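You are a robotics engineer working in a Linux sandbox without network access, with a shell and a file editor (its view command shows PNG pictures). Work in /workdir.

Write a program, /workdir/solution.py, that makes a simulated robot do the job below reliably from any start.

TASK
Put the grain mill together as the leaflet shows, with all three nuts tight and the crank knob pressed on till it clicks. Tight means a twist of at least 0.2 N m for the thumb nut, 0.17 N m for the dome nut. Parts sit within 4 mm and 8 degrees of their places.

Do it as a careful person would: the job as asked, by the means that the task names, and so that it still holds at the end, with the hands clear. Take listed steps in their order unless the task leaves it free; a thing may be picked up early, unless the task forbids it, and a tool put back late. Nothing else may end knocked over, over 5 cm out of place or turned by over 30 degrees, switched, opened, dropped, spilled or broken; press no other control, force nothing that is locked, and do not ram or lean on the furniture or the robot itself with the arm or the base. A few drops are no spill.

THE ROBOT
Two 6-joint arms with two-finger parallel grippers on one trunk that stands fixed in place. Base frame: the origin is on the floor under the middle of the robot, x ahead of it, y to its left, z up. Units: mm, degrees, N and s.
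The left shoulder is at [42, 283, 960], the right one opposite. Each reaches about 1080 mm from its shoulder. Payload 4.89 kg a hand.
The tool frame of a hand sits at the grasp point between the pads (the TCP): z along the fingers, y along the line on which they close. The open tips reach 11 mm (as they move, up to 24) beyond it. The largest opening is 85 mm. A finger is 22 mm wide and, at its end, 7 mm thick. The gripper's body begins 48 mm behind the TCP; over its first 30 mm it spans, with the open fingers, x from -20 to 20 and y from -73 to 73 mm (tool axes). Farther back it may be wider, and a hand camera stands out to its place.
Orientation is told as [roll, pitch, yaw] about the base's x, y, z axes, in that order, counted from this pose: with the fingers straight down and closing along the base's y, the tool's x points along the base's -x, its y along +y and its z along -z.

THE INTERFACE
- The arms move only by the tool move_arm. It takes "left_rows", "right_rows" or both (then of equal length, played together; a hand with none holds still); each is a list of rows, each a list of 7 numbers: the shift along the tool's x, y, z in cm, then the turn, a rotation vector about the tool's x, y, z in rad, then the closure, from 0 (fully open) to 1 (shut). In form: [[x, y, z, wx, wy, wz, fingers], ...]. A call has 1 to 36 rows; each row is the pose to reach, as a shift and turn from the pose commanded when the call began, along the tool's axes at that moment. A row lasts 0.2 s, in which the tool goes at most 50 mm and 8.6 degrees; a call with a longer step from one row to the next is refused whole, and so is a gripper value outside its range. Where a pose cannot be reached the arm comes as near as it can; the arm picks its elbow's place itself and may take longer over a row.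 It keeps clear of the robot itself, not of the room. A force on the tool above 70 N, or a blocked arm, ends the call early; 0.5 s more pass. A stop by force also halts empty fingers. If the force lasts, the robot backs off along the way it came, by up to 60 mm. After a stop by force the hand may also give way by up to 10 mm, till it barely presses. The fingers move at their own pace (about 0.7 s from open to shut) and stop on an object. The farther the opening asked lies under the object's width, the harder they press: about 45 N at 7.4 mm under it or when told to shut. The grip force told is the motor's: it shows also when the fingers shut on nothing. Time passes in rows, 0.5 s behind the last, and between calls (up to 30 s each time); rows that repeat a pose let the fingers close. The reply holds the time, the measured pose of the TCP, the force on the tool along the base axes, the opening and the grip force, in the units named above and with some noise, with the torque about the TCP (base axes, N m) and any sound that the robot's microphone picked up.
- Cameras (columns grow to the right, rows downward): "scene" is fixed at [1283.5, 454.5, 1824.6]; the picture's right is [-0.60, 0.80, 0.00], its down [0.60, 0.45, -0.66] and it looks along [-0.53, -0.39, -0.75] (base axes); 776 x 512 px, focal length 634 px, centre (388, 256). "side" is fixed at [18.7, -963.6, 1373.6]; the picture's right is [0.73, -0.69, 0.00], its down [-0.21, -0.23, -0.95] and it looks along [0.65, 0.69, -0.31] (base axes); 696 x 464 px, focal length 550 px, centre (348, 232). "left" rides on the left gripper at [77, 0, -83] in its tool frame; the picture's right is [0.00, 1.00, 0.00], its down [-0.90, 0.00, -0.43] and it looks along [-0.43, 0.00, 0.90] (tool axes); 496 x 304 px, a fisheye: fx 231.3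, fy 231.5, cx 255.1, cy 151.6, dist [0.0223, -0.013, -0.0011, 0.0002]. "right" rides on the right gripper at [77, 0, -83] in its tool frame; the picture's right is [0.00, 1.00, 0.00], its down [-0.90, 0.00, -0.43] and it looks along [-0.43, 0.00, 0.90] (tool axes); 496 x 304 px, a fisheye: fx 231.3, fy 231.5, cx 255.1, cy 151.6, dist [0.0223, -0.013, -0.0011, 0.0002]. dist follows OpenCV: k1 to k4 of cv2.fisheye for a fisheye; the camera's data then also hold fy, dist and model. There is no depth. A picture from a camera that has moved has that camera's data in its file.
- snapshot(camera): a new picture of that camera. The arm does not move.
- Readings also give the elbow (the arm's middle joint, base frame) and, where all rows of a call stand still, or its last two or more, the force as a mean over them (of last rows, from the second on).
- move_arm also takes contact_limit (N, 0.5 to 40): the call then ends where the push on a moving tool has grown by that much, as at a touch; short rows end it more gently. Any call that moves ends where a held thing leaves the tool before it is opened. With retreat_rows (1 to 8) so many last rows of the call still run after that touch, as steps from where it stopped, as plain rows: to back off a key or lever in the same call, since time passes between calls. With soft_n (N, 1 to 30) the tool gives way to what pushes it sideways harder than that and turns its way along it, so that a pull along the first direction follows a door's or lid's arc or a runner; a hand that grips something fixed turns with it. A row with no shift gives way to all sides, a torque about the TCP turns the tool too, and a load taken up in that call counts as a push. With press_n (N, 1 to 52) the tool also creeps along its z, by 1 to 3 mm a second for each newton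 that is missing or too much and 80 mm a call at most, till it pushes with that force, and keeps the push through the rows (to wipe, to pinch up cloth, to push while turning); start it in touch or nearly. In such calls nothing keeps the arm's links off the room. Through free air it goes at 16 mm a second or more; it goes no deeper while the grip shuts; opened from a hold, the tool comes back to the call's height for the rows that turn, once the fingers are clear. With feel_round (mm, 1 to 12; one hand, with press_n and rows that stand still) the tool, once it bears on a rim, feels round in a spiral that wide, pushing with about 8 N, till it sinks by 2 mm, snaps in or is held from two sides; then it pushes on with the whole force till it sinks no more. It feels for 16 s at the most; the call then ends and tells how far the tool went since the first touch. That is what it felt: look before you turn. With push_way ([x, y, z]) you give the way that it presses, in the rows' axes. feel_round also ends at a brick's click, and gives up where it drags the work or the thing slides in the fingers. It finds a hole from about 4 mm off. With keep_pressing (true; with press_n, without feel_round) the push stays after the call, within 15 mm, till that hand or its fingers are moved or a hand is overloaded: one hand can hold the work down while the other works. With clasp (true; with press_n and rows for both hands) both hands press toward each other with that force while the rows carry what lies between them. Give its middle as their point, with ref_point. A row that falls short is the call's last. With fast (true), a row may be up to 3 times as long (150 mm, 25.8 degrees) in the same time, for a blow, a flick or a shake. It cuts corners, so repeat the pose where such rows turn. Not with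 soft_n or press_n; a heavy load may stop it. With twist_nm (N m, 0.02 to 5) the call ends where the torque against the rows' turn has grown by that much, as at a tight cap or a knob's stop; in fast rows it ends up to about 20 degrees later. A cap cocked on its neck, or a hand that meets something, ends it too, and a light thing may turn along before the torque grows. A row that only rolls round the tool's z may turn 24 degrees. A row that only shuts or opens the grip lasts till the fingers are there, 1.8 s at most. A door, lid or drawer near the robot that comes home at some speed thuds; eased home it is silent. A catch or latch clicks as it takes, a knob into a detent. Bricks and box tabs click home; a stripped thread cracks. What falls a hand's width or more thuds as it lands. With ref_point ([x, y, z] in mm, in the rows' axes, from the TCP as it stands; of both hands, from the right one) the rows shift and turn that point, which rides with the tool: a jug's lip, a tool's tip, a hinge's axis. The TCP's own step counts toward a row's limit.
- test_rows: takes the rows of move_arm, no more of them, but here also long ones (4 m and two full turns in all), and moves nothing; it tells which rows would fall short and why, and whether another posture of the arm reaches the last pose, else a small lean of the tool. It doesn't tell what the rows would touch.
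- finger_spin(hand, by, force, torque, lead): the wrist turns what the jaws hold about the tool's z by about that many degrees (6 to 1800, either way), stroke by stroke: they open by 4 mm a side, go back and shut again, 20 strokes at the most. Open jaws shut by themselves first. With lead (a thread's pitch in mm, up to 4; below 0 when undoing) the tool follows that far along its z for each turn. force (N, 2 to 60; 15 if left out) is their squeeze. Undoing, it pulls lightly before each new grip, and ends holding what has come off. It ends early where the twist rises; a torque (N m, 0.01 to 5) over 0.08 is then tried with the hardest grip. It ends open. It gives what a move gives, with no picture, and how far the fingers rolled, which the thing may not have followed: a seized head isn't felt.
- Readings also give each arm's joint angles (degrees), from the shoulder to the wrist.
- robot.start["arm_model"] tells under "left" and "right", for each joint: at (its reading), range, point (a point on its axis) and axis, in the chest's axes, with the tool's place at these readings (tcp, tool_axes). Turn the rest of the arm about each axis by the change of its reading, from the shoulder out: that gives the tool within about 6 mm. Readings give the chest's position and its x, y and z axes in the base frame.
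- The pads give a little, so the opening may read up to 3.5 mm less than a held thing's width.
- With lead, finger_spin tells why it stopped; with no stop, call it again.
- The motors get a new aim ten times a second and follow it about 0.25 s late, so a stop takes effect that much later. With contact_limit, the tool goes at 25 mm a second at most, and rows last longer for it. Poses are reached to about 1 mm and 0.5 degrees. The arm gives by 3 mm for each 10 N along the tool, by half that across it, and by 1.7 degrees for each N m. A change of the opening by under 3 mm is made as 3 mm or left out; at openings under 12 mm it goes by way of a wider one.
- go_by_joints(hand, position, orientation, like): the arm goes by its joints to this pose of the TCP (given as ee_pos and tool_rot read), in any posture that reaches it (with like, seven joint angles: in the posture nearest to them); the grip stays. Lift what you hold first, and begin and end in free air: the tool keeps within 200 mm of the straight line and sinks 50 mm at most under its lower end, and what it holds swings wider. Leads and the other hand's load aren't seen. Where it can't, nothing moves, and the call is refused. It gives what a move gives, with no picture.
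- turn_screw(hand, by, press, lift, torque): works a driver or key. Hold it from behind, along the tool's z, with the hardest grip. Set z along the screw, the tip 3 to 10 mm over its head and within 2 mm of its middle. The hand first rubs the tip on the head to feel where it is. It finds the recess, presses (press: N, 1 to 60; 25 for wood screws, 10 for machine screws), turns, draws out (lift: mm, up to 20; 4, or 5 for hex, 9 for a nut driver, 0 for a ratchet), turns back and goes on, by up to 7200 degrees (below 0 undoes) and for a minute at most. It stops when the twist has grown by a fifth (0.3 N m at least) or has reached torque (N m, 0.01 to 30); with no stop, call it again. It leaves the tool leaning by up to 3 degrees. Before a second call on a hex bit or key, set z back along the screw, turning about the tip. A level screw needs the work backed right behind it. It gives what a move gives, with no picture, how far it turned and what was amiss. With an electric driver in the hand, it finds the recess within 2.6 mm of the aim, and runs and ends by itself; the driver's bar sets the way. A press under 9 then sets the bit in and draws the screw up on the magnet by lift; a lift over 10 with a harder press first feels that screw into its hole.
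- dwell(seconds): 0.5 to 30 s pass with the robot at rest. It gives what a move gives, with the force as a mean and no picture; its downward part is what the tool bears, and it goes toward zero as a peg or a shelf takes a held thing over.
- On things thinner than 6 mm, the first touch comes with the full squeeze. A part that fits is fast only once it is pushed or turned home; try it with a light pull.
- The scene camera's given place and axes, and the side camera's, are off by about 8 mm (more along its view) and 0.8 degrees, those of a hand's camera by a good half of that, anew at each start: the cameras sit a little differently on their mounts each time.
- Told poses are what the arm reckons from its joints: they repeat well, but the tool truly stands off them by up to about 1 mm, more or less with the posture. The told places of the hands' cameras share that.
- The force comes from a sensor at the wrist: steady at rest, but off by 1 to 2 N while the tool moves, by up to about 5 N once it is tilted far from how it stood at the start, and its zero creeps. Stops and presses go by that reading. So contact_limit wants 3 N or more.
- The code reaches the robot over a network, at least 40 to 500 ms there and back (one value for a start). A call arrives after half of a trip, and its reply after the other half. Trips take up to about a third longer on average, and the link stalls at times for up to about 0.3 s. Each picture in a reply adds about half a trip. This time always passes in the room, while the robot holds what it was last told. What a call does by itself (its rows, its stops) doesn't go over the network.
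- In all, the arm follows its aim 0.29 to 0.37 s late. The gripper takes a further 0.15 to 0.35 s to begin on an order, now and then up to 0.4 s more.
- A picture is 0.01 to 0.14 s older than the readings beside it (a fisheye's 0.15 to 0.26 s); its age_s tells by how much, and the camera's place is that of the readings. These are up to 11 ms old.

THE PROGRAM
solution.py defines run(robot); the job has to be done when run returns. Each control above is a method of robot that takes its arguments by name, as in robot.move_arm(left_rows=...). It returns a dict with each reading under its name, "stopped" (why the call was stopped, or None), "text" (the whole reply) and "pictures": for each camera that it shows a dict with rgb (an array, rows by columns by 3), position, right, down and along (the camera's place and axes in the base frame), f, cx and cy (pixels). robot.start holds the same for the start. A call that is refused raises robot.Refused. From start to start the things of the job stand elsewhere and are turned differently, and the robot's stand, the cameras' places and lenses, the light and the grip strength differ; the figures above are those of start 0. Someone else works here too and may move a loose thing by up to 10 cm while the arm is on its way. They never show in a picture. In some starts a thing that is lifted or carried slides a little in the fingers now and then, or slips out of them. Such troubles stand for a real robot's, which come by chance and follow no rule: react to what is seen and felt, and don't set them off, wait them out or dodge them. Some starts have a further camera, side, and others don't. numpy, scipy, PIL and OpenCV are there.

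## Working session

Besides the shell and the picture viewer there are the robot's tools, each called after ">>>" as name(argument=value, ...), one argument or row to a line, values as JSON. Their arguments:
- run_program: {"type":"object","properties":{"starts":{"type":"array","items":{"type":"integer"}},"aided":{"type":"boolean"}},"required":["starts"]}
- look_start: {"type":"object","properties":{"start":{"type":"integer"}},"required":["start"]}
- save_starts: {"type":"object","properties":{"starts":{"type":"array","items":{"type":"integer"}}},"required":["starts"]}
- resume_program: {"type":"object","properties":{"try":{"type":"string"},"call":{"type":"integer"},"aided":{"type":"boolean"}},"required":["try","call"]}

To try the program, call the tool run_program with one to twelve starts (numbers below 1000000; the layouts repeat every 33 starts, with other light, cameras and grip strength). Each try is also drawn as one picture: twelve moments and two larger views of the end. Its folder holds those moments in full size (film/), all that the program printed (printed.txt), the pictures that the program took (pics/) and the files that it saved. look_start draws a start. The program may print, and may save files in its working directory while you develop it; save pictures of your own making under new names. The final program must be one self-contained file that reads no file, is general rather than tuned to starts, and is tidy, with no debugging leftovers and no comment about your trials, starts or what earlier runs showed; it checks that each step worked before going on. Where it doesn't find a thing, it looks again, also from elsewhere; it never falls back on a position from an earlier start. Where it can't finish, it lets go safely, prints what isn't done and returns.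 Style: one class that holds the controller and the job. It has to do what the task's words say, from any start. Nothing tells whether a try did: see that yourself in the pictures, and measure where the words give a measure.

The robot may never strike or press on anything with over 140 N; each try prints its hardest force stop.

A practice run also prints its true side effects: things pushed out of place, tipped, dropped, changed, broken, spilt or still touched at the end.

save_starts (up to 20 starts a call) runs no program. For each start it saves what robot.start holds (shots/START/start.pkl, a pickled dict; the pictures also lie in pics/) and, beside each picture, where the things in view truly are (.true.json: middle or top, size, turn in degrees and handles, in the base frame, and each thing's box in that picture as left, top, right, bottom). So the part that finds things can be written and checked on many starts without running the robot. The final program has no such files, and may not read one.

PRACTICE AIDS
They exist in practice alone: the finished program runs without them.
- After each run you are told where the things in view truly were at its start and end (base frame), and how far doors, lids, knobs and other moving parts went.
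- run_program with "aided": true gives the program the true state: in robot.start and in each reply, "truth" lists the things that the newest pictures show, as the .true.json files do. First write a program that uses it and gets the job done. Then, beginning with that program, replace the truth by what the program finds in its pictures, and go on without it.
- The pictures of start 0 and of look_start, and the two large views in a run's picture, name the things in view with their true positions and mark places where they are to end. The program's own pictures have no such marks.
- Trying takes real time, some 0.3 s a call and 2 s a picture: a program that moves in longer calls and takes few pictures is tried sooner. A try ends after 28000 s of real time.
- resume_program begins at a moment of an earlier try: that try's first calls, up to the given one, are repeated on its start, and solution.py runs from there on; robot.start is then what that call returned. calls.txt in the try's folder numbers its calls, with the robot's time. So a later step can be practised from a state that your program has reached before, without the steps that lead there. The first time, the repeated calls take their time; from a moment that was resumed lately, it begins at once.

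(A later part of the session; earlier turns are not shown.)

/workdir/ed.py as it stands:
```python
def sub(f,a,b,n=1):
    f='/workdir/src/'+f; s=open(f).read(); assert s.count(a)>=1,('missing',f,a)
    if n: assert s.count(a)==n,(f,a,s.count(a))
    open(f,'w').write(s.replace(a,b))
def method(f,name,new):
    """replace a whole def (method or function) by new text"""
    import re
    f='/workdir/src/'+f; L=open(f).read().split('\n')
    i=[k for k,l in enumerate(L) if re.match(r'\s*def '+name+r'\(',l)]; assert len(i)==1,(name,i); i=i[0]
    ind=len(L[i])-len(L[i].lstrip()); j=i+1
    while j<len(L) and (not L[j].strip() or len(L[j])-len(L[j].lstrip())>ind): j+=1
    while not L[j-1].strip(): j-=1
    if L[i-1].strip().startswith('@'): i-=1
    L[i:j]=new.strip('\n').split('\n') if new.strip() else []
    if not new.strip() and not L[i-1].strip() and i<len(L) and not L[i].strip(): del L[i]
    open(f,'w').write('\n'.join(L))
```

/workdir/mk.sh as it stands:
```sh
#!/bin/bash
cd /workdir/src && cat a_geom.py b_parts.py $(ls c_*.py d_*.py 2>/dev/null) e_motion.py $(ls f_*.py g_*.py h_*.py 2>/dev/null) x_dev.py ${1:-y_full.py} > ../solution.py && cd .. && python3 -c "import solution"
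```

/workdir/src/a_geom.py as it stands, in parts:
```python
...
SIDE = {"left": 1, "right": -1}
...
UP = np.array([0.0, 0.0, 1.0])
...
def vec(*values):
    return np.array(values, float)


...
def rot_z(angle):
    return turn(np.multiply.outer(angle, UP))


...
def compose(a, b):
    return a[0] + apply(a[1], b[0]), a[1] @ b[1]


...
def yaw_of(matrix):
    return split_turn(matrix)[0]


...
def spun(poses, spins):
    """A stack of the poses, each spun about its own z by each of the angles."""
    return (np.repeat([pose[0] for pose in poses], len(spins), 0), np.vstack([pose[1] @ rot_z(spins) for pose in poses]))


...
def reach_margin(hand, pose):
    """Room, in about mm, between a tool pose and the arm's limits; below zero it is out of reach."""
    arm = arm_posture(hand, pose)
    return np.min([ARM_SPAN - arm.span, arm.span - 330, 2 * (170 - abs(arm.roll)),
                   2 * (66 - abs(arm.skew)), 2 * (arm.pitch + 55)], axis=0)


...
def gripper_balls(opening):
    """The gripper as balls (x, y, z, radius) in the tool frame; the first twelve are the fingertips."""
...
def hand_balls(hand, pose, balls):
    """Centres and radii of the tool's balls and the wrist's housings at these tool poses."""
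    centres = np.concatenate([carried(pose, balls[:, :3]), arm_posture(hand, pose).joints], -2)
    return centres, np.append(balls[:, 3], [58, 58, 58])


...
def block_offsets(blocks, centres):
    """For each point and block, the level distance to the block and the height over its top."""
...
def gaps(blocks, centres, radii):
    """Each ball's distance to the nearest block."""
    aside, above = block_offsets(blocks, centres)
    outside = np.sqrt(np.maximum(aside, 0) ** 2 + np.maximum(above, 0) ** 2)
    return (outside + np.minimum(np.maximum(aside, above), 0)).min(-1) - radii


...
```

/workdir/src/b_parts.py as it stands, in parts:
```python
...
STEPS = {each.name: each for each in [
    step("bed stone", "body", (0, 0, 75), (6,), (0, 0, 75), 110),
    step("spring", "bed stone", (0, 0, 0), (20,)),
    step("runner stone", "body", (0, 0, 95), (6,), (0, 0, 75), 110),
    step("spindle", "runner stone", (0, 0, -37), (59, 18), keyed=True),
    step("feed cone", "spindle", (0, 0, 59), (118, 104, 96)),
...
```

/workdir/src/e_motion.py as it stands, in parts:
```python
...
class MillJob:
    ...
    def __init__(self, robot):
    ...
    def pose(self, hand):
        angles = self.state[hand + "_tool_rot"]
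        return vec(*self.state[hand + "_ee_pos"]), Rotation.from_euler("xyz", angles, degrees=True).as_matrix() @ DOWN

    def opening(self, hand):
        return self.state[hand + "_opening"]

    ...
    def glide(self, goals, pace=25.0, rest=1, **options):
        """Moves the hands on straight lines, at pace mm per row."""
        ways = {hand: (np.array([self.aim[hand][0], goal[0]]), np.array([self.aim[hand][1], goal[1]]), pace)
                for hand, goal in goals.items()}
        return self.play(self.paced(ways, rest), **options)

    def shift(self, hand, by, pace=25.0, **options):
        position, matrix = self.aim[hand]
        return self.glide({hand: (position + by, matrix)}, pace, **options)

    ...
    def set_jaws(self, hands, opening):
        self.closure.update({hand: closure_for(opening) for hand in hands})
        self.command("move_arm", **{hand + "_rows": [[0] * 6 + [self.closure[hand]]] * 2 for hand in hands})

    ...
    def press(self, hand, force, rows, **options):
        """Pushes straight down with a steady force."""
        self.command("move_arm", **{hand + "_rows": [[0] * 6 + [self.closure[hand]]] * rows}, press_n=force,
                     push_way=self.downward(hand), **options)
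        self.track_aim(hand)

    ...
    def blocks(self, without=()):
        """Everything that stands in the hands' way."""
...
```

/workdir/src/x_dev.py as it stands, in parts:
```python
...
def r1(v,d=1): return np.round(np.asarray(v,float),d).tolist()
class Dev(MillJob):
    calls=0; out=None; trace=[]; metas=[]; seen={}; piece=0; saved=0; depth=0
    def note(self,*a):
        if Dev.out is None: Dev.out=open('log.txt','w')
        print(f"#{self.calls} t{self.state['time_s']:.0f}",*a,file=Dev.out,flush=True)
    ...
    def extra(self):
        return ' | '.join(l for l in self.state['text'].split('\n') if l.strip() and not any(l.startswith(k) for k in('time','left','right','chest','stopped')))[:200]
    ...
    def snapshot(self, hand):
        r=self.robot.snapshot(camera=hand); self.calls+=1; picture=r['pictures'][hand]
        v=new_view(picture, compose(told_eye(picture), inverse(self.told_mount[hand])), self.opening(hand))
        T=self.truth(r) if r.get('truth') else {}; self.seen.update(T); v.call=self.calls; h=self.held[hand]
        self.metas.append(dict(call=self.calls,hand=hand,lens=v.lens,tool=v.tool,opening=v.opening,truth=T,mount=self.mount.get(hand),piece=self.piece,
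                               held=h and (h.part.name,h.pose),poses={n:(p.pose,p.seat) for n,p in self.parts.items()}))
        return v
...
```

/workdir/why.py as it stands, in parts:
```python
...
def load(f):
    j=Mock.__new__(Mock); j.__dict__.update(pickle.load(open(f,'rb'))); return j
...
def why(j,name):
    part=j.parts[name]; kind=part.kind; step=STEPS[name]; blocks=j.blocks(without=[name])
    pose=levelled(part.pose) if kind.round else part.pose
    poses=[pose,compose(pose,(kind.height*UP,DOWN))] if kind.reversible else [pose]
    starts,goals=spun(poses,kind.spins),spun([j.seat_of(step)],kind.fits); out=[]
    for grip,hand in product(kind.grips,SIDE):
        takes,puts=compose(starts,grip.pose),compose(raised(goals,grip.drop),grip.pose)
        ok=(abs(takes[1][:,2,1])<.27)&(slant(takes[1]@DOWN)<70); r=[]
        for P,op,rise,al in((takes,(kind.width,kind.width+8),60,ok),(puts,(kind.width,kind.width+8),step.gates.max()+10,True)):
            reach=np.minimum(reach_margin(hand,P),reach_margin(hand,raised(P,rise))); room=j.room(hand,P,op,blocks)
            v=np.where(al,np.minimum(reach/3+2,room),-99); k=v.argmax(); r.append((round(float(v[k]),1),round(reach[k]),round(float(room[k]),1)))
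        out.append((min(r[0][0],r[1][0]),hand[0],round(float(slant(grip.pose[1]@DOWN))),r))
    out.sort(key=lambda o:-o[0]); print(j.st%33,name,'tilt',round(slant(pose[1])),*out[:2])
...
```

```bash
cd /workdir; python3 - <<'E'
from ed import *
sub('x_dev.py','''    def note(self,*a):''','''    def __init__(self, robot, closure=None):
        if 'left_ee_pos' not in robot.start or robot.start.get('time_s',1)>0:
            st=dict(robot.dwell(seconds=.5)); st['pictures']={h:robot.snapshot(camera=h)['pictures'][h] for h in SIDE}; self.calls=3
            class Proxy:
                start=st
                def __getattr__(s,k): return getattr(real,k)
            real,robot=robot,Proxy()
        super().__init__(robot); self.closure.update(closure or {})
    def note(self,*a):''')
E
cat > src/y_exp.py <<'E'
def run(robot):
    j=Dev(robot); h=min(SIDE,key=lambda h:abs(j.opening(h)-26.2)); j.closure[h]=1.0
    def show(tag):
        r=robot.snapshot(camera=h); T=r['truth'] if isinstance(r['truth'],list) else r['truth']['things']
        p=j.pose(h)[0]
        t=min([t for t in T if 'thumb' in t['name']],key=lambda t:np.linalg.norm(vec(*t['centre'])-p)); b=[t for t in T if 'body' in t['name']][0]
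        post=min([vec(*b['centre'])+rot_z(b['yaw'])@vec(s*62,0,0) for s in(1,-1)],key=lambda q:np.linalg.norm(q-p))
        print(tag,f"t{j.state['time_s']:.0f}",'off',r1((vec(*t['centre'])-post)[:2]),'foot',r1(vec(*t['foot_top_z'])-915),'tilt',t['tilt'],'body',b['centre'],b['yaw'],'tcp',r1(p),'F',j.state[h+'_force'],(j.state['stopped'] or '')[:70],j.extra()[-40:])
        return t
    t=show('start'); print(t)
    j.press(h,8,3,feel_round=3); show('feel1')
    j.press(h,8,3,feel_round=3); show('feel2')
    j.press(h,6,3,feel_round=1.5); show('feel3')
    j.shift(h,1.5*UP); a=j.aim[h]
    for d in ((1.5,0,0),(-1.5,0,0),(0,1.5,0),(0,-1.5,0),(0,0,0)):
        j.glide({h:(a[0]+d,a[1])},rest=3); show(str(d))
    j.set_jaws([h],35); show('open')
E
./mk.sh y_exp.py
```

```text
(no output)
```

>>> resume_program(
  try="027_start5",
  call=234,
  aided=true,
)

```text
start 5: the program ran to its end; ended at 744 s after 23 calls; force stops 0; side effects: none; picture: runs/028_start5/film.png
truly, at the start (base frame, mm): mill body middle [685.0, -23.0, 1013.0], turned 1.0 degrees; bed stone middle [563.0, 496.0, 933.0], turned -53.0 degrees; mill spring middle [725.0, -340.0, 933.0], turned -90.0 degrees; runner stone middle [568.0, 325.0, 934.0], turned 26.0 degrees; mill spindle middle [710.0, 255.0, 1011.0], turned -90.0 degrees; feed cone middle [743.0, -253.0, 934.0], turned 87.0 degrees; stone casing middle [730.0, 399.0, 948.0], turned -172.0 degrees; grain hopper middle [699.0, 546.0, 951.0], turned -103.0 degrees; mill bridge middle [650.0, -163.0, 938.0], turned 0.0 degrees; bronze bushing middle [552.0, -246.0, 932.0], turned 89.0 degrees; nylon collar middle [625.0, -340.0, 933.0], turned -90.0 degrees; mill crank middle [640.0, -220.0, 948.0],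 turned 0.0 degrees; flour tray middle [651.0, 150.0, 946.0], turned -90.0 degrees; thumb nut middle [603.0, -286.0, 930.0], turned -114.0 degrees; thumb nut middle [553.0, -354.0, 930.0], turned 56.0 degrees; dome nut middle [675.0, -340.0, 933.0], turned -90.0 degrees
truly, at the end (base frame, mm): mill body middle [668.0, -23.0, 1013.0], turned -95.0 degrees; bed stone middle [669.0, -23.0, 1000.0], turned -106.0 degrees; runner stone middle [669.0, -23.0, 1021.0], turned -4.0 degrees; mill spindle middle [668.0, -23.0, 1061.0], turned -94.0 degrees; feed cone middle [669.0, -23.0, 1043.0], turned 168.0 degrees; stone casing middle [668.0, -23.0, 1015.0], turned 145.0 degrees; grain hopper middle [668.0, -23.0, 1061.0], turned -152.0 degrees; mill bridge middle [669.0, -24.0, 1095.0], turned 85.0 degrees; bronze bushing middle [552.0, -246.0, 932.0], turned 89.0 degrees; nylon collar middle [625.0, -340.0, 933.0], turned -90.0 degrees; mill crank middle [640.0, -220.0, 948.0], turned 0.0 degrees; flour tray middle [651.0, 150.0, 946.0], turned -90.0 degrees; thumb nut middle [603.0, -286.0, 930.0], turned -114.0 degrees; thumb nut middle [663.0, -85.0, 1115.0], turned 70.0 degrees; dome nut middle [675.0, -340.0, 933.0], turned -90.0 degrees; crank knob middle [691.0, -266.0, 937.0], turned -16.0 degrees
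start t677 off [-1.1, 2.0] foot [196.0, 214.0] tilt 4 body [671.0, -16.0, 1013.0] -89.0 tcp [671.2, -79.0, 1142.2] F [0.2, 0.6, 0.8]  
{'name': 'thumb nut', 'centre': [671.0, -76.0, 1120.0], 'size': [26.0, 26.0, 15.0], 'yaw': 74.0, 'tilt': 4, 'foot_top_z': [1111.0, 1129.0]}
feel1 t691 off [-0.1, -0.0] foot [192.0, 207.0] tilt 0 body [666.0, -17.0, 1013.0] -89.0 tcp [667.9, -81.6, 1136.5] F [3.0, 0.4, 0.3] stopped in row 3 (right hand): it sank and bears again, or is held fro ince the first touch: [-3.4, -2.7, -5.7]
feel2 t709 off [0.4, -0.2] foot [192.0, 207.0] tilt 0 body [668.0, -23.0, 1013.0] -95.0 tcp [664.0, -86.6, 1135.2] F [6.6, -8.3, 7.9]  ince the first touch: [-3.9, -4.9, -1.1]
feel3 t727 off [0.4, -0.2] foot [192.0, 207.0] tilt 0 body [668.0, -23.0, 1013.0] -95.0 tcp [663.9, -86.5, 1135.0] F [0.2, 0.6, 3.9]   since the first touch: [0.1, 0.0, -0.2]
(1.5, 0, 0) t731 off [0.4, -0.2] foot [192.0, 207.0] tilt 0 body [668.0, -23.0, 1013.0] -95.0 tcp [663.9, -86.5, 1134.9] F [-1.7, 2.0, 2.2]  
(-1.5, 0, 0) t733 off [0.4, -0.2] foot [192.0, 207.0] tilt 0 body [668.0, -23.0, 1013.0] -95.0 tcp [663.8, -86.5, 1134.9] F [4.5, 2.1, 2.6]  
(0, 1.5, 0) t736 off [0.4, -0.2] foot [192.0, 207.0] tilt 0 body [668.0, -23.0, 1013.0] -95.0 tcp [663.8, -86.5, 1134.9] F [-0.1, -2.6, 2.7]  
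(0, -1.5, 0) t738 off [0.4, -0.2] foot [192.0, 207.0] tilt 0 body [668.0, -23.0, 1013.0] -95.0 tcp [663.7, -86.5, 1134.9] F [1.7, 2.6, 0.9]  
(0, 0, 0) t740 off [0.4, -0.2] foot [192.0, 207.0] tilt 0 body [668.0, -23.0, 1013.0] -95.0 tcp [663.8, -86.5, 1134.9] F [0.2, 1.1, 0.0]  
open t743 off [0.4, -0.2] foot [192.0, 207.0] tilt 0 body [668.0, -23.0, 1013.0] -95.0 tcp [663.8, -86.5, 1135.0] F [0.1, 0.7, -0.3]
```

```bash
cd /workdir; ./mk.sh; sed -i 's/step.gates.max()+10/step.rise+2/' why.py; OMP_NUM_THREADS=1 python3 why.py
```

```text
10 crank tilt 0 (0.8, 'l', 45, [(0.8, 71, 0.8), (10.4, 98, 10.4)]) (0.8, 'r', 45, [(0.8, 70, 0.8), (10.4, 44, 10.4)])
11 crank tilt 0 (-0.6, 'r', 45, [(-0.6, 45, -0.6), (10.4, 44, 10.4)]) (-0.6, 'r', 45, [(-0.6, 45, -0.6), (10.4, 44, 10.4)])
14 crank tilt 0 (1.6, 'r', 45, [(1.6, 44, 1.6), (10.4, 95, 10.4)]) (1.6, 'l', 45, [(1.6, 57, 1.6), (18.8, 93, 18.8)])
16 knob tilt 81 (-2.5, 'r', 60, [(-2.5, -13, 0.8), (16.8, 44, 16.9)]) (-2.5, 'r', 60, [(-2.5, -13, 1.4), (15.6, 44, 15.6)])
21 collar tilt 93 (0.2, 'r', 75, [(0.2, 103, 0.2), (6.4, 15, 6.4)]) (-0.4, 'r', 60, [(-0.4, 43, -0.4), (6.4, 39, 6.4)])
22 feed cone tilt 22 (-2.4, 'r', 45, [(-2.4, 17, -2.4), (5.9, 58, 5.9)]) (-2.4, 'r', 45, [(-2.4, 93, -2.4), (5.9, 58, 5.9)])
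22 knob tilt 79 (-4.7, 'l', 90, [(-4.7, 0, -4.7), (-4.7, -20, 13.2)]) (-4.7, 'r', 90, [(-4.7, 119, -4.7), (-4.7, -20, 13.2)])
3 spring tilt 0 (1.4, 'r', 0, [(1.4, 110, 1.4), (5.2, 50, 5.2)]) (1.1, 'r', 15, [(1.1, 131, 1.1), (5.9, 116, 5.9)])
```

View /workdir/v.png

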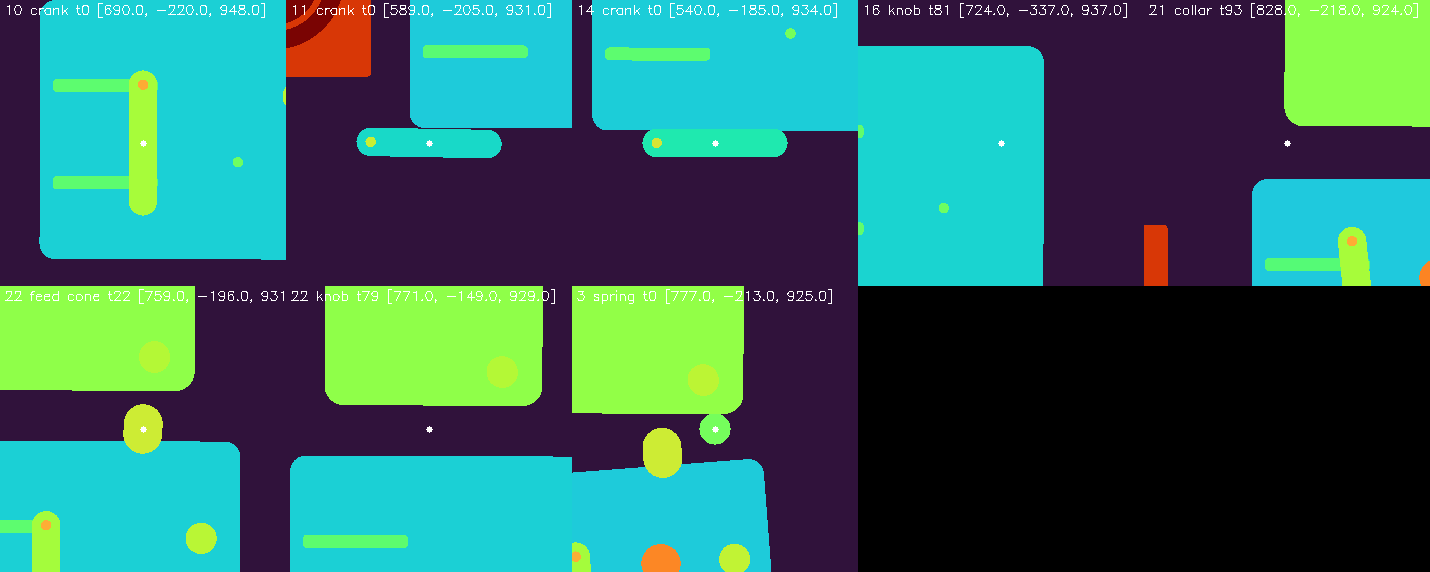

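```bash
cd /workdir; OMP_NUM_THREADS=1 python3 - <<'E'
from why import *
j=load('/tmp/fail_10_crank.pkl'); part=j.parts['crank']; kind=part.kind; step=STEPS['crank']; blocks=j.blocks(without=['crank'])
print(r1(part.pose[0]),yaw_of(part.pose[1]),r1(j.body.pose[0]),[ (n,r1(p.pose[0],0)) for n,p in j.parts.items() if p.seat is None])
for g in kind.grips[:3]:
    P=compose(spun([part.pose],[0]),g.pose); b=gripper_balls(30); c,r=hand_balls('right',P,b); a,h=block_offsets(blocks,c[0]); G=gaps(blocks,c[0],r); k=G.argmin()
    o=(np.sqrt(np.maximum(a,0)**2+np.maximum(h,0)**2)+np.minimum(np.maximum(a,h),0))[k].argmin()
    print(r1(P[0]),reach_margin('right',P),G[k],k,r1(c[0,k]),r1(blocks[o]))
E
```

```text
[644.6, -220.1, 932.9] -0.09659488769444205 [669.8, -20.5, 915.2] [('body', [670.0, -21.0, 915.0]), ('crank', [645.0, -220.0, 933.0]), ('dome nut', [726.0, -340.0, 923.0]), ('knob', [695.0, -291.0, 933.0]), ('tray', [692.0, 145.0, 924.0])]
[[674.6, -220.2, 955.8]] [110.12556125] -1.3026493072509764 50 [680.5, -240.5, 947.9] [688.2, -269.1, 1.9, 25.6, 15.0, 0.0, 0.0, 955.1]
[[674.6, -220.2, 955.8]] [-7.72613739] -1.3026493072509764 15 [680.5, -240.5, 947.9] [688.2, -269.1, 1.9, 25.6, 15.0, 0.0, 0.0, 955.1]
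[[689.6, -220.3, 955.8]] [110.12476875] -4.876075553894043 50 [695.5, -240.6, 947.9] [688.2, -269.1, 1.9, 25.6, 15.0, 0.0, 0.0, 955.1]
```

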